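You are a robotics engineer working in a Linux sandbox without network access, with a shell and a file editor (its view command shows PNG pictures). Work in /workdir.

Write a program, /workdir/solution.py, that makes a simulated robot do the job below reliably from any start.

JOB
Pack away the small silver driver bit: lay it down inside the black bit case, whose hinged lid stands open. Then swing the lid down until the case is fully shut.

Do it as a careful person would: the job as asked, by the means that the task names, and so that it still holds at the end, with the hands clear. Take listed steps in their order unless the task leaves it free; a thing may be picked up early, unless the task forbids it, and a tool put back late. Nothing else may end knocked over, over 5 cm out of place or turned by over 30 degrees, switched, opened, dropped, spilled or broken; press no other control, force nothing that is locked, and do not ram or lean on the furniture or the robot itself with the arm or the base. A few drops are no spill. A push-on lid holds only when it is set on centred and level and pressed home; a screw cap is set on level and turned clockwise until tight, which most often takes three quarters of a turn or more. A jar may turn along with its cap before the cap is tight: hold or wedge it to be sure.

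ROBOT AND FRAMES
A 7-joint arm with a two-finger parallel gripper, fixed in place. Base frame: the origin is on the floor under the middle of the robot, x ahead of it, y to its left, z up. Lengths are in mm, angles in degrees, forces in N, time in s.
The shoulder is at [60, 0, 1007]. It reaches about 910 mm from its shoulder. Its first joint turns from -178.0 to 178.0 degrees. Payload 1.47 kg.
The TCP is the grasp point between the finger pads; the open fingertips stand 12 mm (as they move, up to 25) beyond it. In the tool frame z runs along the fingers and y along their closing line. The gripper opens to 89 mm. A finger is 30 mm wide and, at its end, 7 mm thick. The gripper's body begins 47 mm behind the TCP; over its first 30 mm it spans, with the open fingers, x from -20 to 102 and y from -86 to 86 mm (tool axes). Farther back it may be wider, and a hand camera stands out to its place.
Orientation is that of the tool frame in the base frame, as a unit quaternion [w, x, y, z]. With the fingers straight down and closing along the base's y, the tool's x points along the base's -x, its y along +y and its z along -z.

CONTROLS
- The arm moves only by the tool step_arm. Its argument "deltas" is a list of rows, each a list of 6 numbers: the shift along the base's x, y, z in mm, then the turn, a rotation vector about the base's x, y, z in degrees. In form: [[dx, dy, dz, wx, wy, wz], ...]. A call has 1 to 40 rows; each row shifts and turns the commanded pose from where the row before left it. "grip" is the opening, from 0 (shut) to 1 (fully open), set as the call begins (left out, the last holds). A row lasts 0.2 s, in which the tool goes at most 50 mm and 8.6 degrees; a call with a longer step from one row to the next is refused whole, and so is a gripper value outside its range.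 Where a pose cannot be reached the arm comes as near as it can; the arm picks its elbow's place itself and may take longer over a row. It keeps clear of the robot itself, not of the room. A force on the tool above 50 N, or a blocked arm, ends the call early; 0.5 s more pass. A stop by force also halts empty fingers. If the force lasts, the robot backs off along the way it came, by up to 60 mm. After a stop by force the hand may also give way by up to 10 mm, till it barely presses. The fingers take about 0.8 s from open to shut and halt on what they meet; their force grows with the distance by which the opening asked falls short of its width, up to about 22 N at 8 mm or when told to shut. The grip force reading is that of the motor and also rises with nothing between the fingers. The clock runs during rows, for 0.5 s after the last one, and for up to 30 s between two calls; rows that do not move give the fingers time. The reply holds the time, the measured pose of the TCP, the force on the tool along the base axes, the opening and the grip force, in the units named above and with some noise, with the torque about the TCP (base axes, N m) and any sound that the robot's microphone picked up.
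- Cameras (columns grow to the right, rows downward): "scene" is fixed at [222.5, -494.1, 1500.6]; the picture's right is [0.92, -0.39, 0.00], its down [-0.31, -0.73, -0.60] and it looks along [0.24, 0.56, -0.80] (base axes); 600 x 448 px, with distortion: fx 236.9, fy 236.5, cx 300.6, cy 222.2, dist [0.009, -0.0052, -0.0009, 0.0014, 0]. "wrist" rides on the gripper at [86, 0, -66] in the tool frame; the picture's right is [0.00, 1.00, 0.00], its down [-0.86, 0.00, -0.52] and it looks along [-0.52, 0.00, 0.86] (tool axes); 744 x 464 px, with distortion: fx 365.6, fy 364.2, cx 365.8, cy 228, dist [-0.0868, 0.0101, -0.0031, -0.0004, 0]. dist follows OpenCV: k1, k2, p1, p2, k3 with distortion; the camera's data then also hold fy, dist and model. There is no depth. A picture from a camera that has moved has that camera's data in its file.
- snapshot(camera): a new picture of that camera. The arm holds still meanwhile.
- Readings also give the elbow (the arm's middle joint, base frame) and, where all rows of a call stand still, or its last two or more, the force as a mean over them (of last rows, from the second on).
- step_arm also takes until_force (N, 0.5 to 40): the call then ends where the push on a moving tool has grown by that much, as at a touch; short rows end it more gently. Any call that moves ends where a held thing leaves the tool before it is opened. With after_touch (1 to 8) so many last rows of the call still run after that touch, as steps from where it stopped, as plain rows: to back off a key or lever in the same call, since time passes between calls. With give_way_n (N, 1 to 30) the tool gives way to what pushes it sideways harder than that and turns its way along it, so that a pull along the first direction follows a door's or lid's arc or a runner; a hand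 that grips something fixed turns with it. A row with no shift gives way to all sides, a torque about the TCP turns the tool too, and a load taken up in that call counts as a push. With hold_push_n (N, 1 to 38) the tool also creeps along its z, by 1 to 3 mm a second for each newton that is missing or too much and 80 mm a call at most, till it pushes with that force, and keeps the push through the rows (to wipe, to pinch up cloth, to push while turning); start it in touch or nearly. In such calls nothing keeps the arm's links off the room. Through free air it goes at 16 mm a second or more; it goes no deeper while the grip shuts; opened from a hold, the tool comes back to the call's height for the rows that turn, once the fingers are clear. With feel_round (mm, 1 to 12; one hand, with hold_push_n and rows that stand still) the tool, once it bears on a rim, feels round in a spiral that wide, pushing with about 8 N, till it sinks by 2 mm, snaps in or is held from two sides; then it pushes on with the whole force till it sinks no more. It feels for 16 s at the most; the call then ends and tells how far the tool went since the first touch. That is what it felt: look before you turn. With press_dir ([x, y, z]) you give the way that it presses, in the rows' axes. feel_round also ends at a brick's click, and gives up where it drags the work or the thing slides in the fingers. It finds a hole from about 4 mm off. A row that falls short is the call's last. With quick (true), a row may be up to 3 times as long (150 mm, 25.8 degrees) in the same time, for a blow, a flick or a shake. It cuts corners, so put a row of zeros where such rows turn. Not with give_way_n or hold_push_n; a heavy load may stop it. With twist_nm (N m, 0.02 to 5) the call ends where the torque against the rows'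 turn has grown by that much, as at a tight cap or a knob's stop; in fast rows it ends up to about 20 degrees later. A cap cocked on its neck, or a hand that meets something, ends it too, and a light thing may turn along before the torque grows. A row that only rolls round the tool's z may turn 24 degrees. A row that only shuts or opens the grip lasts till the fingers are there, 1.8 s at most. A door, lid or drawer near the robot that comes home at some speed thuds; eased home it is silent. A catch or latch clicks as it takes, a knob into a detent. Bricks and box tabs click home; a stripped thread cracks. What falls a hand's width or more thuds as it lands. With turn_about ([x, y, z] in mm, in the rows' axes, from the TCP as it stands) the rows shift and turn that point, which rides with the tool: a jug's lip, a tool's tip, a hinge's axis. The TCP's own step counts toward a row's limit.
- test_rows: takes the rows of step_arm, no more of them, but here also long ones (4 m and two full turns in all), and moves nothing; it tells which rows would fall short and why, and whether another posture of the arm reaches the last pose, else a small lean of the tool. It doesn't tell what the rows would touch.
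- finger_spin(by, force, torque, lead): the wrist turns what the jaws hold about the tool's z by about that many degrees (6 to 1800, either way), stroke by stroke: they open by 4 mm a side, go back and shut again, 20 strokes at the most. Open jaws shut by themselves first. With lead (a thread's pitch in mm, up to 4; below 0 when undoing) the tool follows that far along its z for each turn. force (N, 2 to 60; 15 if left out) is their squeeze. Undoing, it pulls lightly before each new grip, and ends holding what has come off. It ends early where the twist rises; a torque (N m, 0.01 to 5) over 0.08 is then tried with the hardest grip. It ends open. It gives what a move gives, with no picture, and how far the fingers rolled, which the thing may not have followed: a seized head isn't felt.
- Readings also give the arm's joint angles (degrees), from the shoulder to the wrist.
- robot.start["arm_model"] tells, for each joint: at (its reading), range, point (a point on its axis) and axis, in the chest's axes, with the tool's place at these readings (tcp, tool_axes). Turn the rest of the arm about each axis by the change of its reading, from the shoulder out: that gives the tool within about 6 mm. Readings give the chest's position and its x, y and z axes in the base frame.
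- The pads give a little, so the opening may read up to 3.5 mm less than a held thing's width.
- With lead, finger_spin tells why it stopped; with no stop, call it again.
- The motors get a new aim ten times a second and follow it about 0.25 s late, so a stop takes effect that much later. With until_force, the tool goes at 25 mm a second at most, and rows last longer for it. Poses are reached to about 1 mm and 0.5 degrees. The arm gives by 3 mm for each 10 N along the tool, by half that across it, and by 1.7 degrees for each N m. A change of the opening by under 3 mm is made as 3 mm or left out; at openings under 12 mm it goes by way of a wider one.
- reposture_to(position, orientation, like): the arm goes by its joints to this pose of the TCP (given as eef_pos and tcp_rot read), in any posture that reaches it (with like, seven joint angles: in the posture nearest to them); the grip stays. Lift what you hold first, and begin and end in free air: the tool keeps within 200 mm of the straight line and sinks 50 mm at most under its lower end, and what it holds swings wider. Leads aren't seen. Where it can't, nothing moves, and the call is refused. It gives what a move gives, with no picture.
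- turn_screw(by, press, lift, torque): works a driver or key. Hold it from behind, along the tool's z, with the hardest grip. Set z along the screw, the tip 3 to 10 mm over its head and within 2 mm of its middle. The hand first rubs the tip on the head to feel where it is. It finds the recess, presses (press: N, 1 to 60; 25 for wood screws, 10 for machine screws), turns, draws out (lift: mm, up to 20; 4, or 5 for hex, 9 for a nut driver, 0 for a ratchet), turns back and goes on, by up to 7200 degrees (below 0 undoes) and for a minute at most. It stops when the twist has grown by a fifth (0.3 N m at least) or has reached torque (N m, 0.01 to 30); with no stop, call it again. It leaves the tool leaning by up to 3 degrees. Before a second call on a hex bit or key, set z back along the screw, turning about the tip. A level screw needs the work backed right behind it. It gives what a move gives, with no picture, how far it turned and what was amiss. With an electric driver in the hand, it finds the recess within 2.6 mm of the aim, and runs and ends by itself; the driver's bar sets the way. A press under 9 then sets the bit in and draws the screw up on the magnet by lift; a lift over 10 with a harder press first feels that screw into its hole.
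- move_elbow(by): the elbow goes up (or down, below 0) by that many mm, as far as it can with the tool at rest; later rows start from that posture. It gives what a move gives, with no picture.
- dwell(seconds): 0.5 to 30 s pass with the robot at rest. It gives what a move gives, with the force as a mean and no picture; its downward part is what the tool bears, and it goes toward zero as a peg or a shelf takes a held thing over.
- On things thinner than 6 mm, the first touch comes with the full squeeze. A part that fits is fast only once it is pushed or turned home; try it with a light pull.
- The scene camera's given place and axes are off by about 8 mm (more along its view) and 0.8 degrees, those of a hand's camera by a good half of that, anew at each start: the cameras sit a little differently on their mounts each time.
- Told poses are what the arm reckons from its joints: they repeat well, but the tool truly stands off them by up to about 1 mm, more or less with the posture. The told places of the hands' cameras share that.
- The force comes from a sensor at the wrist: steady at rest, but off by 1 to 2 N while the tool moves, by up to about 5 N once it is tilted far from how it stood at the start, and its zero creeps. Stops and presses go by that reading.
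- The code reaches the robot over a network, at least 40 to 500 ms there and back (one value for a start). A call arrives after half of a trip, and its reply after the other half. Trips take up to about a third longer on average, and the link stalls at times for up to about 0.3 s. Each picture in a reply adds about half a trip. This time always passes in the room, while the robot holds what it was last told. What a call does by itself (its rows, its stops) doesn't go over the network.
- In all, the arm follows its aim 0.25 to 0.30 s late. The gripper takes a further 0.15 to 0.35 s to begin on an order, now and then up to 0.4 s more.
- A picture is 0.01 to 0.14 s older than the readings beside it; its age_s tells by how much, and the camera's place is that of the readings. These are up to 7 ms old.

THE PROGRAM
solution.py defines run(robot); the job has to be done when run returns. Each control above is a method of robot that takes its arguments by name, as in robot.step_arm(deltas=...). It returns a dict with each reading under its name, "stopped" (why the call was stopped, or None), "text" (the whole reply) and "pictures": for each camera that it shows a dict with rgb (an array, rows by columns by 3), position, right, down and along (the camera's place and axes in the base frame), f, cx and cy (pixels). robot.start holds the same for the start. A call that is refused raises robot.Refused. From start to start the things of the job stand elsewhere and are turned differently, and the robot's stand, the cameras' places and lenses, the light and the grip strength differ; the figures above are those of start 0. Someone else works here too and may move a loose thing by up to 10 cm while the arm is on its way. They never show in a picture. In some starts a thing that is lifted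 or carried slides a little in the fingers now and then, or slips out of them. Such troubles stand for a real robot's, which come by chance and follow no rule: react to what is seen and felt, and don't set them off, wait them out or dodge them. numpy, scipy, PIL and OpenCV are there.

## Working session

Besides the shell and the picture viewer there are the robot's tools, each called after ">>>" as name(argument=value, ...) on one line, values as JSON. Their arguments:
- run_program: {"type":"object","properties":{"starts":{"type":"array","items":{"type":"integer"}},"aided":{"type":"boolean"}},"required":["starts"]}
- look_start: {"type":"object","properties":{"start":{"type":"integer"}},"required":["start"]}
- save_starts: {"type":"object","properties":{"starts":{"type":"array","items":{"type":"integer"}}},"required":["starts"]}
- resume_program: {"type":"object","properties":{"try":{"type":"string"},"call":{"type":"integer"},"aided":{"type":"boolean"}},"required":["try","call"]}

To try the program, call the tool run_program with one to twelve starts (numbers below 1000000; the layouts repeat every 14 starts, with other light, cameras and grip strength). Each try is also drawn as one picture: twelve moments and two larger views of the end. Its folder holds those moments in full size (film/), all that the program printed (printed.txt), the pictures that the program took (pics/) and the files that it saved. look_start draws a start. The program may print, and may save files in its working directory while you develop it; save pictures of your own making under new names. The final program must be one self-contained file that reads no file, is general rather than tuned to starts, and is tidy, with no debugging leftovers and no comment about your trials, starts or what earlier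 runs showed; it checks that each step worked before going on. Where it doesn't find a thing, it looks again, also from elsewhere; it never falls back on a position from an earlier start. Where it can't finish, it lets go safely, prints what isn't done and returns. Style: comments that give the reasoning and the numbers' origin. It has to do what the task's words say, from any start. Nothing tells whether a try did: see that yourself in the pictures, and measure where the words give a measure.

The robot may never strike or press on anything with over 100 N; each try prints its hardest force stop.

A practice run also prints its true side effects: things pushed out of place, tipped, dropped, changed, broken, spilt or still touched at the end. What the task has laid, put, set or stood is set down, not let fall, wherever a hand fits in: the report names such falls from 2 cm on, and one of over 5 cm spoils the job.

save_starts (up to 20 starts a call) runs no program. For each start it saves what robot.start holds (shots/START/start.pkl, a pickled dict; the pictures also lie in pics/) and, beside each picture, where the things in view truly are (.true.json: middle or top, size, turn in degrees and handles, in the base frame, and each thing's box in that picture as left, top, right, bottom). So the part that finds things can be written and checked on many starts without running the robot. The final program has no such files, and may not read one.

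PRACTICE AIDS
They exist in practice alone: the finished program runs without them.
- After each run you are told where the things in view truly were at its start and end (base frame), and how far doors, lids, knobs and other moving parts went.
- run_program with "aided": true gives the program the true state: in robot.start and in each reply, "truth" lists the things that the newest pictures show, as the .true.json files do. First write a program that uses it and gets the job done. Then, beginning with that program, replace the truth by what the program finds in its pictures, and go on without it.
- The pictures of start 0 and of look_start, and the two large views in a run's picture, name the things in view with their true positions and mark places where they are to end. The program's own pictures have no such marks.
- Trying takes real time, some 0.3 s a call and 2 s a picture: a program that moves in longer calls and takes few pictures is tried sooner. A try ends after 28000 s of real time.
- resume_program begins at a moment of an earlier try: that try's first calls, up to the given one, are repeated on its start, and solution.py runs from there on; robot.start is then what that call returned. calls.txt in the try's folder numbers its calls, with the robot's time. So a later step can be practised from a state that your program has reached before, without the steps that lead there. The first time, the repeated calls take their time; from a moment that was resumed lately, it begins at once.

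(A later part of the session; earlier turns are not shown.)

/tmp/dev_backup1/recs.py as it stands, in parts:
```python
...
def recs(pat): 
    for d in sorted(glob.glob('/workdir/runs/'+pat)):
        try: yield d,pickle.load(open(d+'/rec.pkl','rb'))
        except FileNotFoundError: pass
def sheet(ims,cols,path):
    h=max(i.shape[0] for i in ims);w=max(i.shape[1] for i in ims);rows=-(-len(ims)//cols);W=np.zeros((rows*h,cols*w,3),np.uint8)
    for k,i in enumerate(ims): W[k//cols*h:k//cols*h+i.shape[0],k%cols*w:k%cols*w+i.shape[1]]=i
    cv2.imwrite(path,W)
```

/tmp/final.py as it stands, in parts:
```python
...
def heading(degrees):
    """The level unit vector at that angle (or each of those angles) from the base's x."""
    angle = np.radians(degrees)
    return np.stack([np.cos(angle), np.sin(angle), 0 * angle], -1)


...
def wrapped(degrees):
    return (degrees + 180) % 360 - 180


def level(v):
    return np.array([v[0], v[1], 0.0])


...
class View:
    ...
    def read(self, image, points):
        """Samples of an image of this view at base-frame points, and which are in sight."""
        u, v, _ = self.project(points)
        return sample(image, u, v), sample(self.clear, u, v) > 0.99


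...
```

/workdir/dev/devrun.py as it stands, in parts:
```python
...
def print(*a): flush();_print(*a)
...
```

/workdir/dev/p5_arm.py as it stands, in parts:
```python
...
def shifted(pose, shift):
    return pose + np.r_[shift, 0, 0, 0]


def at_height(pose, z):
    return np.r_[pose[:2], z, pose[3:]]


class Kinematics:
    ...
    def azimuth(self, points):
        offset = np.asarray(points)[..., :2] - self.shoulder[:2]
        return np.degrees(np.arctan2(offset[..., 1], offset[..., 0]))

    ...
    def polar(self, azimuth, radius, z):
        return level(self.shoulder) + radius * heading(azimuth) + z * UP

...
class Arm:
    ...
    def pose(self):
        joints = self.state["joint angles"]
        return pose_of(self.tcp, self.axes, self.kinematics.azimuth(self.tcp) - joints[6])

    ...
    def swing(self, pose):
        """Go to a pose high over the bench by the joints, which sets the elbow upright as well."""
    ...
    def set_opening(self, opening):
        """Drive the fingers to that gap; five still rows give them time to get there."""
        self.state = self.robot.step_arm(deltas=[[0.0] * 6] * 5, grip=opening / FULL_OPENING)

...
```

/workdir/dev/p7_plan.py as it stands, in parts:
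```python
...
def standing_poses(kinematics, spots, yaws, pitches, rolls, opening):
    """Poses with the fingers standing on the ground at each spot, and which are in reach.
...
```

```bash
cd /workdir; cat dev/p5_arm.py dev/p6_room.py dev/p7_plan.py
```

```text
# ------------------------------------------------------------------- the arm

# A pose is six numbers: the place of the nearly shut fingertips, the bearing of
# the hand's camera side, and the tilt from upright as a level rotation vector.
TIP = 25.0


def pose_axes(poses):
    """The tool's axes at each pose."""
    poses = np.atleast_2d(poses)
    c, s, _ = heading(poses[:, 3]).T
    upright = np.stack([c, s, 0 * c, s, -c, 0 * c, 0 * c, 0 * c, 0 * c - 1], -1).reshape(-1, 3, 3)
    return Rotation.from_rotvec(np.radians(np.c_[poses[:, 4:], 0 * c])).as_matrix() @ upright


def pose_tcps(poses):
    return np.atleast_2d(poses)[:, :3] - TIP * pose_axes(poses)[:, :, 2]


def placed(points, poses):
    """Tool-frame points in the base frame, one set for each pose."""
    return points @ np.swapaxes(pose_axes(poses), 1, 2) + pose_tcps(poses)[:, None]


def pose_of(tcp, axes, near_yaw):
    """The pose of a tool frame, its bearing taken within half a turn of the one given."""
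    tilt = Rotation.align_vectors([axes[:, 2]], [-UP])[0]
    yaw = near_yaw + wrapped(bearing(tilt.inv().apply(axes[:, 0])) - near_yaw)
    return np.r_[tcp + TIP * axes[:, 2], yaw, np.degrees(tilt.as_rotvec()[:2])]


def shifted(pose, shift):
    return pose + np.r_[shift, 0, 0, 0]


def at_height(pose, z):
    return np.r_[pose[:2], z, pose[3:]]


class Kinematics:
    """The arm's chain as robot.start describes it: what it can reach, and by which way."""

    def __init__(self, start):
        model, chest = start["arm_model"], np.array(start["chest axes"]).T
        origin = np.array(start["chest position"])
        self.at, self.range = np.array(model["at"]), np.array(model["range"])
        self.points = np.array(model["point"]) @ chest.T + origin
        self.pivots = unit(np.array(model["axis"]) @ chest.T)
        self.tcp = chest @ model["tcp"] + origin
        self.axes = Rotation.from_matrix(chest @ np.array(model["tool_axes"]).T).as_matrix()
        self.shoulder = self.points[0]

    def azimuth(self, points):
        offset = np.asarray(points)[..., :2] - self.shoulder[:2]
        return np.degrees(np.arctan2(offset[..., 1], offset[..., 0]))

    def radius(self, points):
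        return np.linalg.norm(np.asarray(points)[..., :2] - self.shoulder[:2], axis=-1)

    def polar(self, azimuth, radius, z):
        return level(self.shoulder) + radius * heading(azimuth) + z * UP

    def forward(self, joints):
        """TCP, tool axes, and a point and direction of each joint's axis, for rows of angles."""
        spin, shift = np.tile(np.eye(3), (len(joints), 1, 1)), np.zeros((len(joints), 3))
        points, pivots = [], []
        for angle, point, pivot in zip(np.radians(joints - self.at).T, self.points, self.pivots):
            points.append(spin @ point + shift)
            pivots.append(spin @ pivot)
            spin = spin @ Rotation.from_rotvec(np.outer(angle, pivot)).as_matrix()
            shift = points[-1] - spin @ point
        return spin @ self.tcp + shift, spin @ self.axes, np.stack(points, 1), np.stack(pivots, 1)

    def solve(self, poses):
        """Whether each pose is in reach with the elbow up, and the joint angles there."""
        tcps, axes, azimuth = pose_tcps(poses), pose_axes(poses), self.azimuth(poses)
        joints = np.tile([0, 20, 0, 75, 0, 70, 0.0], (len(poses), 1))
        joints[:, 0], joints[:, 6] = azimuth, azimuth - poses[:, 3]
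        free, lever = [0, 1, 3, 4, 5, 6], 200.0  # the lever puts turns on a par with shifts
        for _ in range(16):
            tcp, own, points, pivots = self.forward(joints)
            miss = np.c_[tcps - tcp, lever * Rotation.from_matrix(axes @ np.swapaxes(own, 1, 2)).as_rotvec()]
            slope = np.concatenate([np.cross(pivots, tcp[:, None] - points), lever * pivots], 2)[:, free]
            step = np.degrees(np.linalg.solve(slope @ np.swapaxes(slope, 1, 2) + 30 * np.eye(6),
                                              slope @ miss[..., None])[..., 0])
            joints[:, free] += step / np.maximum(1, np.abs(step).max(1, keepdims=True) / 20)
            joints[:, 3] = np.maximum(joints[:, 3], 36)  # the arm is stretched at 23 degrees
        within = (joints > self.range[:, 0] + 6) & (joints < self.range[:, 1] - 6)
        # The last joint's range is kept by the choice of the hand's bearing.
        return (np.linalg.norm(miss, axis=1) < 1) & within[:, :6].all(1), joints

    def leaned(self, poses):
        """The poses with the fingers leaning outward as far as the reach calls for, or None.

        Leaning brings the wrist nearer to the shoulder, by about 4 mm a degree.
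        """
        azimuth = np.radians(self.azimuth(poses))
        per_degree = np.c_[np.zeros((len(poses), 4)), np.sin(azimuth), -np.cos(azimuth)]
        low, high = np.zeros(len(poses)), np.where(self.solve(poses)[0], 0.0, 48.0)
        for _ in range(6 if high.any() else 0):
            middle = (low + high) / 2
            reached = self.solve(poses + per_degree * middle[:, None])[0]
            low, high = np.where(reached, low, middle), np.where(reached, middle, high)
        poses = poses + per_degree * high[:, None]
        return poses if self.solve(poses)[0].all() else None

    def route(self, *stops, step=12.0):
        """Reachable poses from stop to stop, in arcs about the shoulder's axis, or None.

        Steps are kept to the given length and to 4 degrees, well within a row's limits.
        """
        poses = [stops[0]]
        for a, b in zip(stops, stops[1:]):
            count = int(max(np.linalg.norm(b[:3] - a[:3]) / step, np.linalg.norm(b[3:] - a[3:]) / 4)) + 1
            ends = np.array([[self.azimuth(p), self.radius(p), *p[2:]] for p in (a, b)])
            poses += [np.r_[self.polar(*p[:3]), p[3:]] for p in np.linspace(*ends, count + 1)[1:]]
        return self.leaned(np.array(poses))


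class Arm:
    """The robot's controls in terms of poses."""

    def __init__(self, robot):
        self.robot, self.state = robot, robot.start
        self.kinematics = Kinematics(robot.start)
        self.mount = np.zeros(6)  # the hand camera's mounting error
        self.clicks = 0           # how many moves have ended with a click heard
        picture = robot.start["pictures"]["wrist"]
        self.camera_place = (picture["position"] - self.tcp) @ self.axes
        self.camera_axes = self.axes.T @ np.column_stack([picture[k] for k in ("right", "down", "along")])

    @property
    def tcp(self):
        return np.array(self.state["eef_pos"], float)

    @property
    def axes(self):
        return Rotation.from_quat(np.roll(self.state["tcp_rot"], -1)).as_matrix()

    @property
    def opening(self):
        return float(self.state["grip_width"])

    @property
    def pose(self):
        joints = self.state["joint angles"]
        return pose_of(self.tcp, self.axes, self.kinematics.azimuth(self.tcp) - joints[6])

    def follow(self, poses, guard=None):
        """Go through the poses; with a guard, stop at a touch of that force.  True if it arrived."""
        options = {} if guard is None else {"until_force": guard}
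        for first in range(0, len(poses), 38):  # a call takes 40 rows
            part = poses[first:first + 38]
            tcps = np.vstack([self.tcp, pose_tcps(part)])
            axes = np.concatenate([self.axes[None], pose_axes(part)])
            turns = Rotation.from_matrix(axes[1:] @ np.swapaxes(axes[:-1], 1, 2)).as_rotvec(degrees=True)
            rows = np.c_[np.diff(tcps, axis=0), turns].tolist()
            self.state = self.robot.step_arm(deltas=rows + [[0.0] * 6], **options)
            self.clicks += any("heard" in line and "click" in line for line in self.state["text"].splitlines())
            if self.state["stopped"] or np.linalg.norm(self.tcp - tcps[-1]) > 3:
                return False
        return True

    def go(self, *stops, guard=None, step=12.0):
        poses = self.kinematics.route(self.pose, *stops, step=step)
        return poses is not None and self.follow(poses[1:], guard)

    def swing(self, pose):
        """Go to a pose high over the bench by the joints, which sets the elbow upright as well."""
        goal = self.kinematics.leaned(pose[None])
        if goal is None:
            return False
        orientation = np.roll(Rotation.from_matrix(pose_axes(goal)[0]).as_quat(), 1)
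        try:
            self.state = self.robot.reposture_to(position=pose_tcps(goal)[0].tolist(),
                                                 orientation=orientation.tolist(),
                                                 like=self.kinematics.solve(goal)[1][0].tolist())
        except self.robot.Refused:
            return self.go(goal[0], step=30)
        return not self.state["stopped"]

    def set_opening(self, opening):
        """Drive the fingers to that gap; five still rows give them time to get there."""
        self.state = self.robot.step_arm(deltas=[[0.0] * 6] * 5, grip=opening / FULL_OPENING)

    def look(self):
        view = View(self.robot.snapshot(camera="wrist")["pictures"]["wrist"],
                    (self.tcp, self.axes, self.opening))
        view.remount(self.mount)
        return view

    def viewpoint(self, eye, target, roll=0.0):
        """The pose that has the camera at the eye, looking at the target, fingers toward the base."""
        azimuth, along = self.kinematics.azimuth(eye), unit(target - eye)
        right = unit(np.cross(-heading(azimuth + roll), along))
        axes = Rotation.from_matrix(
            np.column_stack([right, np.cross(along, right), along]) @ self.camera_axes.T).as_matrix()
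        return pose_of(eye - axes @ self.camera_place, axes, azimuth)


# ----------------------------------------------------------------- clearance

class Room:
    """What stands on the bench: the case by its measures, all else by the height map."""

    LAYER, FAR = 4.0, 40.0  # the field's spacing in height, and the distance that is plenty
    LOW = 20.0              # lower relief is mostly shadow, which the map draws as a swell

    def __init__(self, bench, grid, tops, pale, case):
        self.bench, self.grid, self.pale, self.case = bench, grid, pale, case
        # The map blurs the case by some 10 mm and its lid's top by 25 mm; both are cut out.
        own = case.to_own(grid.points(bench))[..., :2]
        body = box_distance(own, (HALF_LENGTH, HALF_WIDTH))
        span = case.to_own(case.boxes()[1])[:, 1]
        lid = box_distance(own - (0, span.mean()), (HALF_LENGTH, np.ptp(span) / 2 + 1))
        self.relief = np.where((np.minimum(body, lid) < 10) | ((lid < 25) & (tops > bench + 110)),
                               0, tops - bench).astype(np.float32)
        layers = []
        for z in np.arange(0, LEVELS[-1] + self.FAR, self.LAYER):
            solid = (self.relief >= max(z, self.LOW)).astype(np.uint8)
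            outside, inside = (cv2.distanceTransform(mask, cv2.DIST_L2, 5) for mask in (1 - solid, solid))
            level_gap = np.minimum(np.where(solid, 0.5 - inside, outside - 0.5), 99) * grid.cell
            layers.append(np.maximum(level_gap, z - self.relief, where=solid > 0, out=level_gap))
        layers = np.array(layers)
        self.field = np.minimum(layers, self.FAR)
        for k in range(1, int(self.FAR / self.LAYER)):
            np.minimum(self.field[k:], np.hypot(np.maximum(layers[:-k], 0), k * self.LAYER),
                       out=self.field[k:])

    def distance(self, points, lid=True):
        """How far points are from the nearest thing; the bench and the case's floor don't count."""
        column, row = self.grid.index(points)
        gap = ndimage.map_coordinates(self.field, [(points[..., 2] - self.bench) / self.LAYER, row, column],
                                      order=1, mode="nearest")
        own = self.case.to_own(points)
        rim = np.abs(box_distance(own[..., :2], (HALF_LENGTH - WALL / 2, HALF_WIDTH - WALL / 2)))
        exact = box_distance(np.stack([rim, own[..., 2]], -1), (WALL / 2, RIM))
        if lid:
            exact = np.minimum(exact, self.case.distance_to_lid(points))
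        # Unlike things in the map, the case isn't drawn too wide: any overlap with it is a deep one.
        return np.minimum(gap, np.where(exact > 0, exact, -self.FAR))

    def clearance(self, points, poses, lid=True):
        """The least distance of the tool-frame points from any thing, at each pose."""
        return np.concatenate([self.distance(placed(points, poses[k:k + 200]), lid).min(1)
                               for k in range(0, len(poses), 200)])

    def hides(self, eye, points):
        """Whether a thing stands between the eye and any of the points."""
        return self.distance(np.linspace(points, np.broadcast_to(eye, points.shape), 80)).min() < 1


def crowding(clearance):
    """The cost of passing near a thing.  The map is good to about 4 mm and draws things too wide."""
    cost = 0.1 * np.maximum(30 - clearance, 0) + np.maximum(10 - clearance, 0) + 3 * np.maximum(4 - clearance, 0)
    return np.where(clearance > -4, cost, np.inf)


# ------------------------------------------------------------------ planning

OVER_LID = 190.0        # a fingertip height that clears the upright lid (157 mm) with the bit in hand
FREE_AIR = 250.0        # over the shoulder: the fingertips are then higher than anything on the bench
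RELEASE_OPENING = 12.5  # smaller openings are reached by way of a wider one


@dataclass
class Grasp:
    pose: np.ndarray
    opening: float
    pitch: float
    roll: float
    held: np.ndarray  # points round the held bit in the tool frame, with room for it to slide


def choices(*ranges):
    """Every combination of the values, as one array for each range."""
    return np.array(list(itertools.product(*ranges)), float).T


def lowest_point(poses, opening):
    """The height of the fingers' lowest corner at each pose."""
    corners = np.vstack([box_corners(*box) for box in finger_boxes(opening)])
    return placed(corners, poses)[..., 2].min(1)


def standing_poses(kinematics, spots, yaws, pitches, rolls, opening):
    """Poses with the fingers standing on the ground at each spot, and which are in reach.

    Pitch tilts the hand along the fingers' width, with their +x corner going
    down; roll tilts it along their closing line.
    """
    azimuth = kinematics.azimuth(spots)
    c, s, _ = heading(yaws).T
    poses = np.c_[spots, azimuth + wrapped(yaws - azimuth), rolls * c - pitches * s, rolls * s + pitches * c]
    poses[:, 2] += spots[:, 2] - lowest_point(poses, opening)
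    reached, joints = kinematics.solve(poses)
    return poses, reached & (np.abs(joints[:, 6]) < kinematics.range[6, 1] - 10)


def way_up(kinematics, room, pose):
    """The stops from a pose among the things to the free air: straight up, then up and inward."""
    gate = kinematics.polar(kinematics.azimuth(pose), min(kinematics.radius(pose), 480),
                            kinematics.shoulder[2] + FREE_AIR)
    return at_height(pose, max(pose[2], room.bench + OVER_LID)), np.r_[gate, pose[3], 0, 0]


def cheapest(kinematics, room, points, poses, costs, tries=15):
    """Index and cost of the best pose, counting how near things come on the way to it.

    An infinite cost marks a pose that is out of the question.
    """
    at_pose, usable = costs.copy(), np.isfinite(costs)
    if usable.any():
        at_pose[usable] += crowding(room.clearance(points, poses[usable]))
    best, least = None, np.inf
    for k in np.argsort(at_pose)[:tries]:
        if at_pose[k] >= least:
            break
        route = kinematics.route(poses[k], *way_up(kinematics, room, poses[k]))
        total = np.inf if route is None else costs[k] + crowding(room.clearance(points, route).min())
        if total < least:
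            best, least = k, total
    return best, least


def plan_grasp(kinematics, room, bit, tried):
    """How to pinch the bit across its shank: upright and in the middle, as far as there is room.

    The pads must reach below the shank's widest line, 3 mm over the ground.
    Pitch doesn't hinder that, but a roll of over 8 degrees lifts one pad too far.
    Fingers that are a little askew turn the bit square as they shut.
    """
    side, skew, slide, pitch, roll = choices((0, 180), (0, -12, 12), (0, -5, 5, -10, 10),
                                             range(-28, 29, 7), (0, -4, 4, -7, 7))
    # A pitched hand grips with its low corner, so that is what goes to the shank's middle.
    along = slide - np.clip(pitch, -8, 8) * np.cos(np.radians(side))
    spots = bit.centre - UP * BIT_THICKNESS / 2 + np.outer(along, heading(bit.yaw))
    costs = 0.2 * np.abs(skew) + 0.25 * np.abs(slide) + 0.2 * np.abs(pitch - 7) + 0.15 * roll ** 2
    best, least = None, np.inf
    for opening, extra in ((20.0, 0), (15.0, 2 + np.abs(skew))):
        poses, usable = standing_poses(kinematics, spots, bit.yaw + side + skew, pitch, roll, opening)
        for pose in tried:  # what didn't work once is tried again only if nothing else is as good
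            extra = extra + 4 * (np.linalg.norm(poses - pose, axis=1) < 20)
        k, cost = cheapest(kinematics, room, hand_points(opening), poses, np.where(usable, costs + extra, np.inf))
        if cost < least:
            around = box_points((-BIT_SHANK / 2 - 5, BIT_LENGTH - BIT_SHANK / 2 + 5), (-4, 4), (-3, 4), 8)
            square = turn(UP, bit.yaw + skew[k])
            held = (around @ square.T + bit.centre - pose_tcps(poses[k])) @ pose_axes(poses[k])[0]
            best, least = Grasp(poses[k], opening, pitch[k], roll[k], held), cost
            LOG("grasp", opening, side[k], skew[k], slide[k], pitch[k], roll[k], cost)
    return best


def plan_drag(kinematics, room, bit):
    """The poses between which to drag a bit out of a tight place, or None.

    The corner of the shut, pitched fingers presses on one end of the shank, a little
    beyond its axis.  The goal is the roomiest spot nearby that isn't at the bench's edge.
    """
    yaw, along, beyond, pitch, roll = choices(range(0, 360, 15), (-14, 0, 14), (7, 4, 1),
                                              (-35, -25, -15, -7, 7, 15, 25, 35), (0, -10, 10))
    to_corner = np.sign(pitch) * (15 * np.cos(np.radians(pitch)) - beyond)
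    touched = bit.centre + UP * BIT_THICKNESS / 2 + np.outer(along, heading(bit.yaw))
    poses, usable = standing_poses(kinematics, touched - to_corner[:, None] * heading(yaw), yaw, pitch, roll, 0.0)
    costs = 2 * (7 - beyond) + 3 * (along == 0) + 0.1 * np.abs(pitch) + 0.2 * np.abs(roll)
    points = hand_points(0.0)
    k, _ = cheapest(kinematics, room, points, poses, np.where(usable, costs, np.inf))
    if k is None:
        return None
    circle = heading(np.arange(0, 360, 22.5))
    best, least = None, np.inf
    for shift in np.vstack([length * circle for length in (25, 40, 55)]):
        goal = touched[k] + shift
        route = kinematics.route(poses[k], shifted(poses[k], shift), step=5)
        on_bench = sample(room.pale, *room.grid.index(goal + 20 * circle)).min() > 0.5
        if route is not None and (room.case.holds(goal) if room.case.holds(bit.centre) else on_bench):
            # A pinching hand is about 27 mm wide to each side low down, and 60 mm higher up.
            space = room.distance(goal + np.vstack([27 * circle + 10 * UP, 60 * circle + 65 * UP])).mean()
            cost = crowding(room.clearance(points, route[2:]).min()) - 3 * space
            if cost < least:
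                best, least = (poses[k], route[-1]), cost
                LOG("drag", yaw[k], along[k], beyond[k], pitch[k], roll[k], *shift[:2], cost)
    return best


def plan_place(kinematics, room, grasp):
    """The pose at which to lay the held bit on the case's floor, well clear of lid and walls."""
    case = room.case
    x, y, yaw, nod, roll = choices((0, -25, 25), (6, 0, -6, -12), range(180, 361, 10),
                                   (0, -6, 6, -12, 12), range(-15, 16, 5))
    spots = case.to_base(np.c_[x, y, np.full(len(x), FLOOR)])
    poses, usable = standing_poses(kinematics, spots, case.yaw + yaw, grasp.pitch + nod, roll, RELEASE_OPENING)
    # The bit should lie level as it is let go, and be turned little on its way.
    costs = (0.04 * np.abs(x) + 0.05 * np.abs(y) + 0.3 * np.abs(nod) + 0.1 * np.abs(roll)
             + 0.015 * np.abs(poses[:, 3] - grasp.pose[3]))
    points = np.vstack([hand_points(RELEASE_OPENING), grasp.held])
    k, _ = cheapest(kinematics, room, points, poses, np.where(usable, costs, np.inf))
    LOG("place", *([] if k is None else (x[k], y[k], yaw[k], nod[k], roll[k], room.clearance(points, poses[k:k+1])[0])))
    return None if k is None else poses[k]


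def plan_carry(kinematics, room, grasp, start, place):
    """The height at which to carry the bit: as low as is clear, so that a slip is a short fall."""
    points = np.vstack([hand_points(BIT_THICKNESS), grasp.held])

    def cost(z):
        route = kinematics.route(at_height(start, z), at_height(place, z))
        return np.inf if route is None else crowding(room.clearance(points, route).min()) + 0.02 * z

    return min(room.bench + np.arange(OVER_LID + 25, RIM + 14, -15), key=cost)  # on a tie, the highest


def lid_swing(kinematics, case, along, radius, yaw):
    """Poses at which the shut fingers just touch the lid's top, from upright to nearly shut."""
    lids = [replace(case, lid=angle) for angle in np.linspace(case.lid, 10, 11)]
    poses = np.array([np.r_[lid.on_lid([along, radius, LID_THICKNESS]), yaw, 0, 0] for lid in lids])
    fingers = hand_points(0.0)
    fingers = fingers[fingers[:, 2] > -20]
    for _ in range(2):  # leaning moves the touching point, and that changes the lean
        poses = kinematics.leaned(poses)
        if poses is None:
            return None, lids
        for pose, lid, points in zip(poses, lids, placed(fingers, poses)):
            own = lid.to_lid(points)
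            pose[:3] += lid.lid_axes[:, 2] * (LID_THICKNESS - own[own[:, 1] < 2 * HALF_WIDTH + 4, 2].min())
    return kinematics.leaned(poses), lids


def plan_push(kinematics, room):
    """Poses for pushing the lid over, the first of them 18 mm behind it.

    The fingers push 25 mm below the lid's free edge, near its middle: there the
    hand's body stays above the lid, and the last press falls within the case's foot.
    """
    case, points = room.case, hand_points(0.0)
    body = points[points[:, 2] <= -20]
    best, least = None, np.inf
    for along, twist in itertools.product((0, -35, 35), range(-150, 151, 30)):
        swing, lids = lid_swing(kinematics, case, along, 2 * HALF_WIDTH - 25, kinematics.azimuth(case.foot) + twist)
        if swing is None:
            continue
        behind = shifted(swing[0], 18 * case.lid_axes[:, 2])
        entry = kinematics.route(behind, *way_up(kinematics, room, behind))
        if entry is None:
            continue
        gap = min(room.clearance(points, entry).min(), room.clearance(points, swing, lid=False).min(),
                  *(lid.distance_to_lid(near).min() for lid, near in zip(lids, placed(body, swing))))
        cost = crowding(gap) + 0.03 * abs(along) + 0.003 * abs(twist) + 0.1 * np.linalg.norm(entry[0, 4:])
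        if cost < least:
            best, least = np.vstack([entry[0], swing]), cost
            LOG("push", along, twist, gap, np.linalg.norm(entry[0, 4:]))
    return best
```

```bash
cd /workdir; cat dev/devrun.py dev/inject.py dev/injspec.py dev/lib.py dev/recs.py dev/rooms.py dev/build.py; ls runs | tail -30
```

```text
# dev wrapper: logs truth changes and stores views
import glob,pickle,time,os
_REC=[];_T={};_L=[]
_print=print
def flush():
    if _L: _print(' '.join(_L));_L.clear()
def print(*a): flush();_print(*a)
def LOG(tag,*a):
    if not(a and hasattr(a[0],'arm')):
        s=tag+'('+','.join('%.2g'%x if abs(x)<10 else '%.0f'%x for x in a)+')'
        if tag in('grasp','push','drag') and _L and _L[-1].startswith(tag): _L.pop()
        _L.append(s);return
    job,views=a
    rec=dict(tag=tag,truth=dict(_T),mount=job.arm.mount,bench=job.bench,case=job.room and vars(job.room.case),bit=job.bit and vars(job.bit))
    rec['views']=[(v._pic,v.hand,v.rgb.reshape(-1,3).mean(0)/v.even.reshape(-1,3).mean(0)) for v in views]
    _REC.append(rec)
    if tag=='survey' and 'bit case_in' in _T and job.room:
        tc=_T['bit case_in'];c=job.room.case;s='ERR case %.2f %s %.1f lid %.0f'%(c.fit,(c.foot[:2]-tc['top'][:2]).round(1),wrapped(c.yaw-tc['yaw']),c.lid)
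        tb=_T.get('driver bit')
        if tb and job.bit: s+=' bit %s %.1f'%((job.bit.centre+6.5*heading(job.bit.yaw)-tb['centre'])[:2].round(1),wrapped(job.bit.yaw-tb['yaw']))
        _L.append(s)
for f in sorted(glob.glob('/workdir/dev/p[0-9]_*.py')): exec(compile(open(f).read(),f,'exec'))
np.set_printoptions(legacy='1.25',suppress=True)
_init=View.__init__
def _i(self,picture,hand=None): _init(self,picture,hand);self._pic=picture
View.__init__=_i
class Proxy:
    def __init__(s,r): s.r=r;s.start=r.start;s.Refused=r.Refused;s.n=0;s.p=None;s.t=0;s.w=0;s.note(r.start,'start')
    def note(s,r,name):
        if 'eef_pos' in r: s.p=r['eef_pos'];s.t=r['clock'];s.w=r['grip_width']
        for l in (r.get('text') or '').split('\n'):
            if 'heard' in l or 'reach' in l: _L.append('[%d %s]'%(s.n,l[:150]))
        if r.get('stopped') and 'as was asked' not in r['stopped']: print('   [%d] STOP'%s.n,r['stopped'][:200],s.p)
        for t in r.get('truth') or []:
            k=t['name']+('_in' if 'top' in t else '')
            if k in ('battery pack','hinge') or 'centre' not in t: _T[k]=t;continue
            o=_T.get(k)
            if o and 'centre' in o and k not in('bit case lid',) and np.linalg.norm(np.subtract(o['centre'],t['centre']))>4:
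                if k!='driver bit' or np.linalg.norm(np.subtract(t['centre'],s.p))>45: print('   [%d t=%s] MOVED'%(s.n,s.t),k,o['centre'],o.get('yaw'),'->',t['centre'],t.get('yaw'),'tcp',s.p)
            _T[k]=t
    def __getattr__(s,name):
        f=getattr(s.r,name)
        def g(**k):
            r=f(**k);s.n+=1;s.note(r,name);return r
        return g
_run=run
if os.path.exists('/workdir/dev/inject.py'): exec(open('/workdir/dev/inject.py').read())
def run(robot):
    try: _run(Proxy(robot))
    finally: flush();pickle.dump(_REC,open('rec.pkl','wb'))
# dev only: fault injection, chosen by layout
BITS={0:(582,-453),1:(423,-462),5:(468,-451),6:(403,-397),7:(433,-377),8:(621,-190),9:(407,-512),10:(453,-427),11:(456,-520),12:(447,-461),13:(337,-402)}
exec(open('/workdir/dev/injspec.py').read())
_S={'done':False,'spec':None}
def _spec():
    if _S['spec'] is None:
        c=_T['driver bit']['centre'][:2]
        k=min(BITS,key=lambda k:np.hypot(*np.subtract(BITS[k],c)))
        _S['spec']=SPEC.get(k,('none',)) if np.hypot(*np.subtract(BITS[k],c))<4 else SPEC.get('other',('none',))
        print('INJECT',k,[x for x in _S['spec'] if not callable(x)])
    return _S['spec']
def _once(kind):
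    if not _S['done'] and _spec()[0]==kind: _S['done']=True;return True
    return False
def _movecase(job,d):
    c=job.room.case;job.room.case=replace(c,foot=c.foot+c.axes@[d[0],d[1],0]);return job.room.case.foot-c.foot
_survey,_lay,_shut,_follow=Job.survey,Job.lay_down,Job.shut_lid,Arm.follow
def survey(job):
    _S['job']=job;_survey(job)
    if _once('bit'): job.bit=replace(job.bit,centre=job.bit.centre+[*_spec()[1],0])
    if _once('case0'): _movecase(job,_spec()[1])
def lay(job,place):
    if _once('case1'): place=shifted(place,_movecase(job,_spec()[1]))
    _S['laying']=True
    try: _lay(job,place)
    finally: _S['laying']=False
def shut(job):
    if _once('case2'): _movecase(job,_spec()[1])
    if _once('resurvey'): raise Setback('injected')
    _shut(job)
def follow(arm,poses,guard=None):
    if _S.get('laying') and not _S['done'] and _spec()[0]=='slip':
        job=_S['job'];own=job.room.case.to_own(poses[:,:3]);d=box_distance(own[:,:2],(85,50))
        hit=np.flatnonzero(_spec()[1](d,own[:,2]))
        if len(hit):
            _S['done']=True;_follow(arm,poses[:hit[0]+1],guard);print('SLIP at',own[hit[0]].round())
            arm.set_opening(20);arm.set_opening(0);return False
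    return _follow(arm,poses,guard)
Job.survey,Job.lay_down,Job.shut_lid,Arm.follow=survey,lay,shut,follow
_plan_place=plan_place
def plan_place(k,r,g):
    if _spec()[0]=='noplace' and _S['job'].holding: return None
    return _plan_place(k,r,g)
_lay2=Job.lay_down
def lay2(job,place):
    if _once('noplace'): job.carry(shifted(job.arm.pose,40*UP));raise Setback('injected')
    _lay2(job,place)
Job.lay_down=lay2
_pick=Job.pick_up
def pick(job,g):
    _pick(job,g)
Job.pick_up=pick
SPEC={0:('noplace',),9:('case1',(0,40)),10:('case0',(-60,-30)),13:('case1',(45,-35)),'other':('resurvey',)}
import glob,pickle,time,sys
def LOG(*a): pass
for f in sorted(glob.glob('/workdir/dev/p[0-9]_*.py')): exec(compile(open(f).read(),f,'exec'))
SETS=sorted(glob.glob('/workdir/runs/00[56]_start*'),key=lambda s:int(s.split('start')[1]))
def load(d):
    S=pickle.load(open(d+'/shots.pkl','rb'))
    V=[View(s['pic'],(s['p'],s['R'],s['w'])) for s in S if s['cam']=='wrist']
    return V,S[-1]['truth'],S
MOUNTS=pickle.load(open('/workdir/dev/mounts.pkl','rb'))
def ready(d):
    V,T,S=load(d)
    for v in V:v.remount(MOUNTS[d])
    even_out(V,915.)
    return V,T,S
def colour(h,lo=-20,hi=200):
    return cv2.applyColorMap(np.clip((np.nan_to_num(h,nan=-999)-915-lo)/(hi-lo)*255,0,255).astype(np.uint8),cv2.COLORMAP_TURBO)
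def draw_truth(im,g,T,sc=1):
    for n,t in T.items():
        if 'centre' in t and 'size' in t:
            a=heading(t['yaw'])*t['size'][0]/2;b=heading(t['yaw']+90)*t['size'][1]/2;c=np.array(t['centre'])
            P=np.array([c+a+b,c+a-b,c-a-b,c-a+b]);u,v=g.index(P)
            cv2.polylines(im,[((np.c_[u,v]+.5)*sc).astype(np.int32)],True,(255,255,255),1)
def case_pic(v,c,size=(400,340),z=1.5):
    im=(np.clip(v.even[...,::-1]*0.8,0,1)**0.6*255).astype(np.uint8);im=cv2.resize(im,None,fx=z,fy=z)
    w,n,f,o,s=outline_edges(c,v,7);u,vv,_=v.project(w@c.boxes().reshape(16,3))
    for a,b,oo,ss in zip(u,vv,o,s):
        cv2.circle(im,(int(z*a+z/2),int(z*b+z/2)),1,(0,255,0) if ss and abs(oo)<=2.5 else (0,0,255),-1)
    u,vv,_=v.project(c.foot+[0,0,70]);return cv2.getRectSubPix(im,size,(z*float(u),z*float(vv)))
TOPS=pickle.load(open('/workdir/dev/tops.pkl','rb'))
def ready_h(d):
    V,T,S=ready(d)
    for v,h in zip(V,TOPS[d][2]): v.heights=h
    return V,T,S
import glob,pickle
exec(open('/workdir/dev/lib.py').read())
def recviews(rec):
    out=[]
    for pic,hand,col in rec['views']:
        v=View(pic,hand);v.remount(rec['mount']);v.even=(v.rgb/col).astype(np.float32);out.append(v)
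    return out
def recs(pat): 
    for d in sorted(glob.glob('/workdir/runs/'+pat)):
        try: yield d,pickle.load(open(d+'/rec.pkl','rb'))
        except FileNotFoundError: pass
def sheet(ims,cols,path):
    h=max(i.shape[0] for i in ims);w=max(i.shape[1] for i in ims);rows=-(-len(ims)//cols);W=np.zeros((rows*h,cols*w,3),np.uint8)
    for k,i in enumerate(ims): W[k//cols*h:k//cols*h+i.shape[0],k%cols*w:k%cols*w+i.shape[1]]=i
    cv2.imwrite(path,W)
exec(open('/workdir/dev/recs.py').read())
ROOMS=pickle.load(open('/workdir/dev/rooms.pkl','rb'))
def room_of(k):
    spot,tops,foot,yaw,bit,byaw=ROOMS[k]
    st=pickle.load(open('/workdir/shots/%d/start.pkl'%k,'rb'))
    return Kinematics(st),Room(915.,Grid(spot,400,3),tops,np.ones_like(tops),Case(foot,yaw)),Bit(bit,byaw)
def random_in_case(case,rng):
    while True:
        b=Bit(case.to_base([rng.uniform(-78,78),rng.uniform(-43,43),FLOOR+3.2]),rng.uniform(0,360))
        if (box_distance(case.to_own(b.ends)[:,:2],(78,43))<-3.5).all(): return b
import glob,re,sys
s=''.join(open(f).read() for f in sorted(glob.glob('/workdir/dev/p[0-9]_*.py')))
s=re.sub(r'^ *LOG\(.*\n','',s,flags=re.M)
open(sys.argv[1] if len(sys.argv)>1 else '/workdir/solution.py','w').write(s)
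compile(s,'solution','exec');print(s.count('\n'),'lines; longest',max(map(len,s.split('\n'))))
015_start102
016_start103
016_start104
016_start105
016_start106
016_start107
016_start108
017_start109
017_start110
017_start111
017_start112
017_start113
017_start117
018_start118
018_start119
018_start120
018_start121
018_start122
018_start124
019_start126
019_start127
019_start134
019_start135
019_start138
019_start139
020_start140
020_start144
020_start149
020_start150
020_start153
```

```bash
cd /workdir; cat runs/020_start140/printed.txt; cat runs/020_start140/calls.txt | cut -c1-170 | head -70; ls runs/020_start140 runs/020_start140/pics | head -80
```

```text
scores(0.95,0.55) scores(0.87,0.53) ERR case 0.82 [-0.5 -1.3] -0.4 lid 90 bit [-0.9 -1. ] -0.8
INJECT 0 ['noplace']
grasp(20,0,0,0,7,0,1.2) place(0,6,300,6,0,8.4) scores(0.93) bit(0.93,1) scores(0.73) bit(0.73,1.6) touch(1.3) width(6.5)
Setback: injected.
Setback: the open case isn't to be seen.
[63 heard: thud]
   [63] STOP the held thing left the tool; the commanded pose is now the measured one [547.9, 6.8, 1264.7]
   [63 t=143.2] MOVED driver bit [587.0, -172.0, 1256.0] -17.0 -> [803.0, -89.0, 295.0] 170.0 tcp [547.9, 6.8, 1264.7]
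   [64 t=143.2] MOVED driver bit [803.0, -89.0, 295.0] 170.0 -> [794.0, -185.0, 239.0] -177.0 tcp [547.9, 6.8, 1264.7]
scores(0.55,0.53)
   [65 t=152.1] MOVED driver bit [794.0, -185.0, 239.0] -177.0 -> [754.0, -245.0, 223.0] -175.0 tcp [536.1, -276.3, 1289.7]
scores(0.49,0.42) scores(0.42,0.3) ERR case 0.83 [-0.2 -1.5] -0.2 lid 91 scores(0.48,0.45) scores(0.48,0.47) scores(0.49,0.48) scores(0.39,0.38) scores(0.31,0.25)
Setback: the bit isn't to be seen.
scores(0.49,0.45) scores(0.46,0.37) ERR case 0.84 [-0.5 -1.1] -0.3 lid 90 scores(0.49,0.46) scores(0.47,0.46) scores(0.47,0.42) scores(0.37,0.35) scores(0.31,0.3)
Setback: the bit isn't to be seen.
scores(0.49,0.46) scores(0.45,0.35) ERR case 0.83 [-0.4 -1.4] -0.3 lid 90 scores(0.5,0.45) scores(0.47,0.47) scores(0.46,0.44) scores(0.38,0.37) scores(0.33,0.25)
Setback: the bit isn't to be seen.
scores(0.46,0.44) scores(0.44,0.38) ERR case 0.84 [-0.4 -1.3] -0.3 lid 90 scores(0.49,0.45) scores(0.49,0.45) scores(0.47,0.47) scores(0.37,0.37) scores(0.32,0.32)
Setback: the bit isn't to be seen.
Not done: the bit isn't packed away and the lid isn't shut.
1 1.0 s step_arm
2 4.4 s reposture_to
3 6.8 s reposture_to
4 6.9 s snapshot
5 9.2 s reposture_to
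6 9.4 s snapshot
7 11.2 s reposture_to
8 11.4 s snapshot
9 12.9 s reposture_to
10 13.1 s snapshot
11 14.8 s reposture_to
12 15.0 s snapshot
13 25.9 s reposture_to
14 26.0 s snapshot
15 28.7 s reposture_to
16 28.8 s snapshot
17 30.3 s reposture_to
18 30.4 s snapshot
19 31.9 s reposture_to
20 32.0 s snapshot
21 33.9 s reposture_to
22 34.1 s snapshot
23 35.5 s reposture_to
24 35.7 s snapshot
25 37.2 s reposture_to
26 37.3 s snapshot
27 64.7 s reposture_to
28 67.4 s step_arm
29 78.9 s step_arm
30 79.0 s snapshot
31 86.2 s step_arm
32 86.4 s snapshot
33 88.2 s step_arm
34 90.0 s step_arm
35 91.1 s step_arm
36 93.2 s step_arm
37 95.7 s step_arm
38 101.5 s step_arm
39 106.6 s step_arm
40 106.7 s snapshot
41 108.6 s reposture_to
42 108.8 s snapshot
43 110.2 s reposture_to
44 110.4 s snapshot
45 111.8 s reposture_to
46 112.0 s snapshot
47 113.8 s reposture_to
48 114.0 s snapshot
49 115.5 s reposture_to
50 115.6 s snapshot
51 117.2 s reposture_to
52 117.4 s snapshot
53 130.1 s step_arm
54 131.8 s reposture_to
55 134.1 s reposture_to
56 134.3 s snapshot
57 136.4 s reposture_to
58 136.5 s snapshot
59 138.1 s reposture_to
60 138.2 s snapshot
61 141.2 s reposture_to
62 141.3 s snapshot
63 143.2 s reposture_to
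64 143.3 s snapshot
65 152.1 s reposture_to
66 152.2 s snapshot
67 155.1 s reposture_to
68 155.3 s snapshot
69 156.7 s reposture_to
70 156.9 s snapshot
runs/020_start140:
calls.txt
film
film.png
pics
printed.txt
rec.pkl
solution.py

runs/020_start140/pics:
000_scene.json
000_scene.png
000_wrist.json
000_wrist.png
005_wrist.json
005_wrist.png
007_wrist.json
007_wrist.png
009_wrist.json
009_wrist.png
012_wrist.json
012_wrist.png
014_wrist.json
014_wrist.png
017_wrist.json
017_wrist.png
019_wrist.json
019_wrist.png
021_wrist.json
021_wrist.png
024_wrist.json
024_wrist.png
026_wrist.json
026_wrist.png
028_wrist.json
028_wrist.png
031_wrist.json
031_wrist.png
037_wrist.json
037_wrist.png
040_wrist.json
040_wrist.png
051_wrist.json
051_wrist.png
054_wrist.json
054_wrist.png
056_wrist.json
056_wrist.png
058_wrist.json
058_wrist.png
060_wrist.json
060_wrist.png
063_wrist.json
063_wrist.png
065_wrist.json
065_wrist.png
070_wrist.json
070_wrist.png
072_wrist.json
072_wrist.png
075_wrist.json
075_wrist.png
077_wrist.json
077_wrist.png
079_wrist.json
079_wrist.png
082_wrist.json
082_wrist.png
084_wrist.json
084_wrist.png
086_wrist.json
086_wrist.png
088_wrist.json
088_wrist.png
091_wrist.json
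091_wrist.png
093_wrist.json
093_wrist.png
095_wrist.json
095_wrist.png
```

```bash
cd /workdir; for k in 144 149 150 153; do echo == $k; cat runs/020_start$k/printed.txt; done
```

```text
== 144
scores(0.8,0.58) scores(0.82,0.49) ERR case 0.82 [-1.2  2.2] -0.2 lid 91 bit [-0.6  0.8] -0.5
INJECT 11 ['resurvey']
grasp(15,0,0,-5,7,-7,32) place(0,6,240,0,-5,4.2) scores(0.74) bit(0.74,1.4) scores(0.19) bit()
Setback: the bit isn't where it was.
scores(0.82,0.49) ERR case 0.81 [-1.1  2.2] -0.3 lid 91 bit [-0.   1.1] -1.0 grasp(15,0,0,-10,7,-7,33) place(0,6,230,6,0,4.5) scores(0.7) bit(0.7,1.6) scores(0.32) bit() touch(1.2) width(6.4) case(0.91,1.5) lay(2.6,6.4) case(0.95,3.4) scores(0.73,0.35)
Setback: injected.
scores(0.49,0.49) scores(0.85,0.38) ERR case 0.81 [-1.   2.2] -0.3 lid 91 bit [-0.7  0.6] -0.8 push(0,0,15,5.2) case(0.55,1.3) [90 heard: click] lid(-0.34) shut(1,1,0.88,0.39)
The bit lies in the case and the lid is shut.
== 149
scores(0.83,0.48) scores(0.87,0.49) ERR case 0.92 [-0.6  1. ] -0.1 lid 90 bit [0.9 0.4] -1.0
INJECT 9 ['case1', (0, 40)]
grasp(20,180,0,-5,7,0,3) place(0,0,250,6,5,9.3) scores(0.89) bit(0.89,0.34) scores(0.49) bit(0.49,2.2) touch(0.86) width(6.3)
   [39 t=108.5] MOVED bit case [492.0, -385.0, 940.0] -121.0 -> [498.0, -389.0, 940.0] -117.0 tcp [523.7, -399.2, 1019.3]
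case(0.56,19)
Setback: the case isn't as it was.
scores(0.44,0.37) scores(0.39,0.36) ERR case 0.88 [-0.3  0.7] -0.4 lid 105 place(0,0,240,0,5,11) case(0.87,3.9) lay(-0.67,6.3) case(0.88,4) scores(0.49,0.39) push(0,0,5.8,11) [72 heard: click] lid(-0.72) shut(1,1,0.94,0.39)
The bit lies in the case and the lid is shut.
== 150
scores(0.86,0.45) scores(0.85,0.4) ERR case 0.91 [0.9 0.5] -0.4 lid 90 bit [0.3 0.2] 0.0
INJECT 10 ['case0', (-60, -30)]
grasp(20,0,0,0,7,0,0) place(25,6,320,6,5,1.8) case(0.031,6.8)
Setback: the case isn't as it was.
scores(0.85,0.43) ERR case 0.92 [0.9 0.5] -0.4 lid 90 bit [ 0.5 -0.5] -0.2 grasp(20,180,0,0,7,0,1.5) place(0,0,260,6,0,10) case(0.49,33)
Setback: the case isn't as it was.
scores(0.84,0.43) ERR case 0.91 [0.7 0.6] -0.4 lid 90 bit [0.2 0.3] -0.2 drag(315,-14,7,-7,0,-39,39,-116) touch(0.84)
Setback: the bit lay too near to something to be pinched.
scores(0.82,0.44) ERR case 0.92 [0.8 0.5] -0.4 lid 90 bit [0.9 0.2] -0.2 grasp(20,0,0,0,0,0,3.4) place(0,6,270,12,0,12) case(0.81,1.5) scores(0.86) bit(0.86,0.71) scores(0) bit()
Setback: the bit isn't where it was.
scores(0.84,0.49) ERR case 0.91 [0.8 0.6] -0.4 lid 90 bit [0.8 0.2] 0.2 drag(315,-14,7,-7,0,-51,21,-118) touch(0.65)
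Setback: the bit lay too near to something to be pinched.
scores(0.84,0.42) ERR case 0.91 [0.9 0.6] -0.4 lid 90 bit [ 0.8 -0.2] -1.0 drag(315,-14,7,-7,0,-51,21,-119) touch(0.65)
Setback: the bit lay too near to something to be pinched.
scores(0.84,0.43) ERR case 0.91 [0.8 0.6] -0.4 lid 90 bit [ 0.6 -0.1] -0.5 drag(315,-14,7,-7,0,-37,15,-118) touch(0.45)
Setback: the bit lay too near to something to be pinched.
scores(0.84,0.42) ERR case 0.91 [0.8 0.4] -0.5 lid 90 bit [ 0.2 -0. ] -0.8 grasp(20,180,0,0,7,0,1.7) place(0,0,260,6,0,10) case(0.64,5.8) scores(0.89) bit(0.89,0.47) scores(0.6) bit(0.6,3.2) touch(0.77) width(6.8) case(0.63,2.6) case(0.62,0.71) lay(1.2,6.5) case(0.59,1.3) scores(0.8,0.37) push(0,0,17,0) case(0.91,0.77) [203 heard: click] lid(-0.43) shut(1,1,0.81,0.3)
The bit lies in the case and the lid is shut.
== 153
scores(0.78,0.62) scores(0.76,0.55) ERR case 0.91 [-1.  -0.1] -0.1 lid 90 bit [ 3.  -0.9] -2.2
INJECT 13 ['case1', (45, -35)]
grasp(20,180,0,0,7,0,1.9) place(0,0,280,6,0,11) case(0.88,0.63) scores(0.89) bit(0.89,2.9) scores(0.95) bit(0.95,3.4) touch(0.78) width(6.5) case(0,7.3)
Setback: the case isn't as it was.
scores(0.46,0.41) scores(0.39,0.36) ERR case 0.91 [-0.9 -0.2] -0.1 lid 90 place(0,0,280,6,0,11) case(0.86,0.51) lay(2.8,6.5) case(0.84,0.37) scores(0.58,0.43) push(0,0,17,0) case(0.69,2.2) [73 heard: click] lid(-0.64) shut(1,1,0.83,0.36)
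The bit lies in the case and the lid is shut.
```

```bash
cd /workdir; cat runs/020_start140/pics/051_wrist.json; cat > /tmp/a.py <<'E'
exec(open('/workdir/dev/recs.py').read())
import json
d='/workdir/runs/020_start140/pics/'
fs=sorted(glob.glob(d+'*_wrist.png'))[15:27]
print(fs)
sheet([cv2.resize(cv2.imread(f),None,fx=.6,fy=.6) for f in fs],3,'/tmp/s.png')
E
python /tmp/a.py
```

```text
{"position": [602.8, -255.6, 1371.8], "right": [0.0844, -0.9578, 0.2748], "down": [-0.9784, -0.0275, 0.2051], "along": [-0.1889, -0.2861, -0.9394], "f": 365.6, "cx": 365.8, "cy": 228.0, "fy": 364.2, "dist": [-0.0868, 0.0101, -0.0031, -0.0004, 0], "model": "radial", "age_s": 0.047}['/workdir/runs/020_start140/pics/051_wrist.png', '/workdir/runs/020_start140/pics/054_wrist.png', '/workdir/runs/020_start140/pics/056_wrist.png', '/workdir/runs/020_start140/pics/058_wrist.png', '/workdir/runs/020_start140/pics/060_wrist.png', '/workdir/runs/020_start140/pics/063_wrist.png', '/workdir/runs/020_start140/pics/065_wrist.png', '/workdir/runs/020_start140/pics/070_wrist.png', '/workdir/runs/020_start140/pics/072_wrist.png', '/workdir/runs/020_start140/pics/075_wrist.png', '/workdir/runs/020_start140/pics/077_wrist.png', '/workdir/runs/020_start140/pics/079_wrist.png']
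```

View /tmp/s.png

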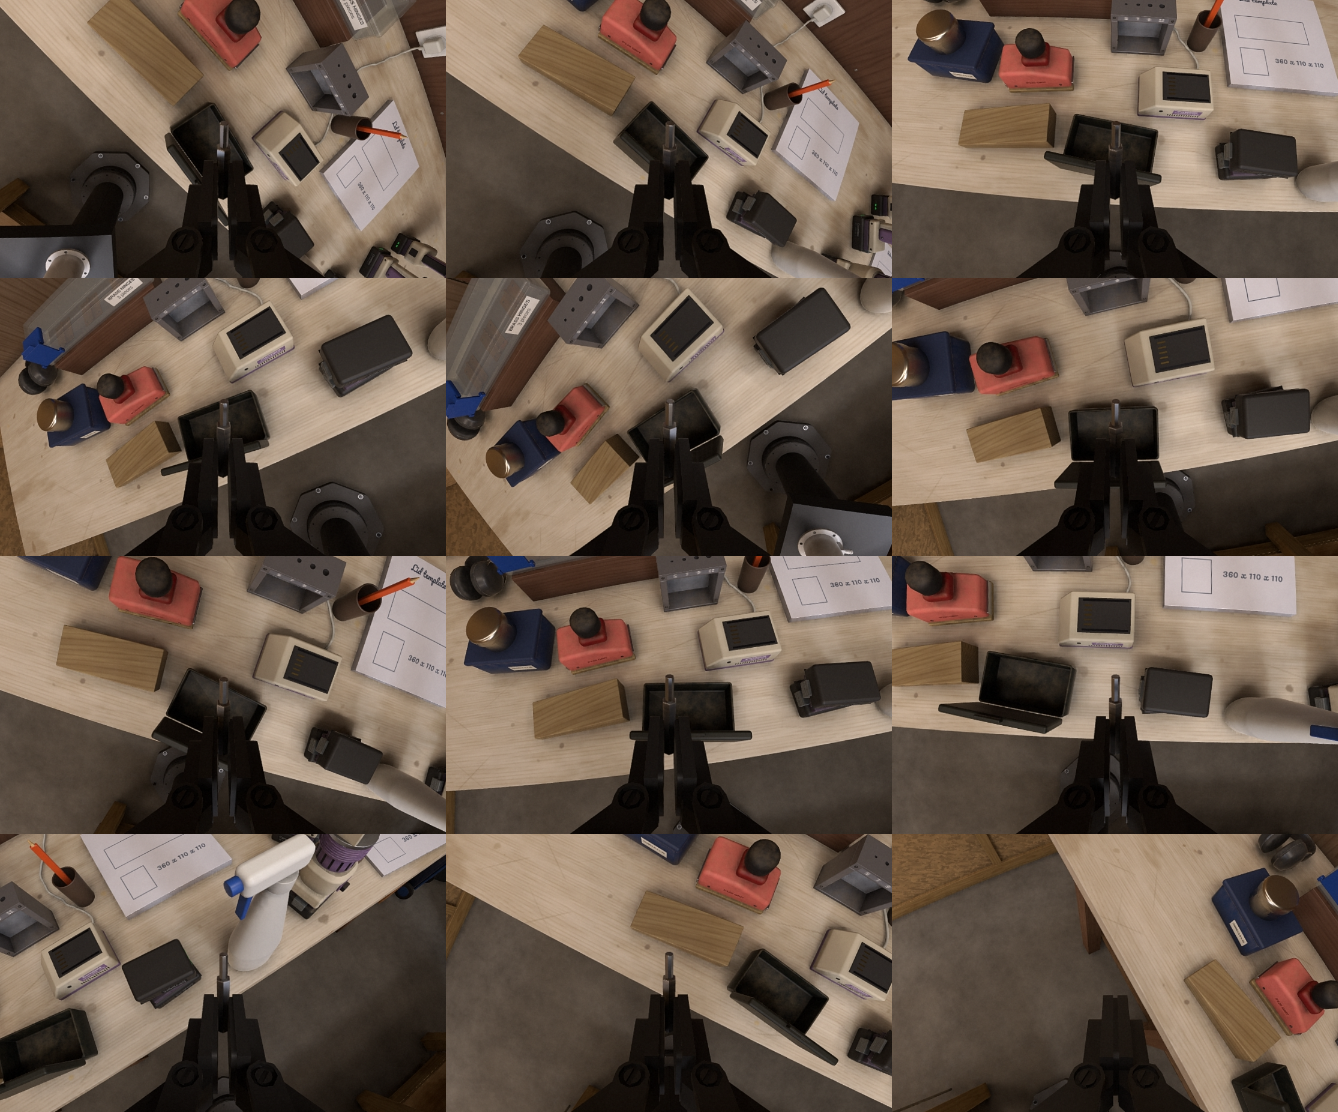

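```bash
cd /workdir; cat > solution.py <<'E'
import glob
def LOG(*a): pass
for f in sorted(glob.glob('/workdir/dev/p[0-7]_*.py')): exec(compile(open(f).read(),f,'exec'))
np.set_printoptions(legacy='1.25',suppress=True,precision=1)
def run(robot):
    arm=Arm(robot);K=arm.kinematics
    def bit():
        r=robot.snapshot(camera='scene')
        for t in r['truth']:
            if t['name']=='driver bit': return np.array(t['centre'],float),t['yaw']
        r=robot.snapshot(camera='wrist')
        for t in r['truth']:
            if t['name']=='driver bit': return np.array(t['centre'],float),t['yaw']
    c,y=bit();print(c,y);home=c.copy()
    arm.go(at_height(arm.pose,1290),step=30)
    arm.swing(np.r_[K.polar(K.azimuth(c),450,1260),K.azimuth(c),0,0]);arm.set_opening(0)
    sgn=1
    for pitch,beyond,press,rel,dirn in [(7,7,1.2,0,90),(7,7,3,0,90),(7,7,1.2,0,0),(7,7,3,0,0),(7,7,1.2,90,90),(7,7,3,90,90),(25,4,1.2,90,90),(25,1,1.2,90,90),(25,1,3,90,0),(0,15,1.2,0,90),(0,15,0.3,0,0)]:
        c,y=bit();centre=c-6.5*heading(y)
        yaw=np.array([y+rel+(0 if abs(wrapped(y+rel-K.azimuth(c)))<90 else 180)])
        tc=15*np.cos(np.radians(pitch))-beyond
        p,ok=standing_poses(K,(level(centre)+UP*(915+6.35))[None]-tc*heading(yaw),yaw,np.array([pitch]),np.array([0.]),0.)
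        p=p[0]
        arm.go(at_height(p,max(arm.pose[2],950)),step=25,guard=None);arm.go(shifted(p,8*UP),guard=8)
        arm.go(shifted(p,-10*UP),guard=2.5,step=5);short=arm.pose[2]-p[2]
        d=heading(y+dirn)*12
        if d@(home-c)<0: d=-d
        a=shifted(p,(short-press)*UP)
        arm.go(a);f0=arm.state['contact_force']
        ok=arm.go(shifted(a,d),guard=12,step=4);f1=arm.state['contact_force']
        arm.go(at_height(arm.pose,950))
        c2,y2=bit()
        print((pitch,beyond,press,rel,dirn),'short %.1f'%short,ok,f0,f1,'want',d[:2],'got',(c2-c)[:2],wrapped(y2-y))
E
```

```text
(no output)
```

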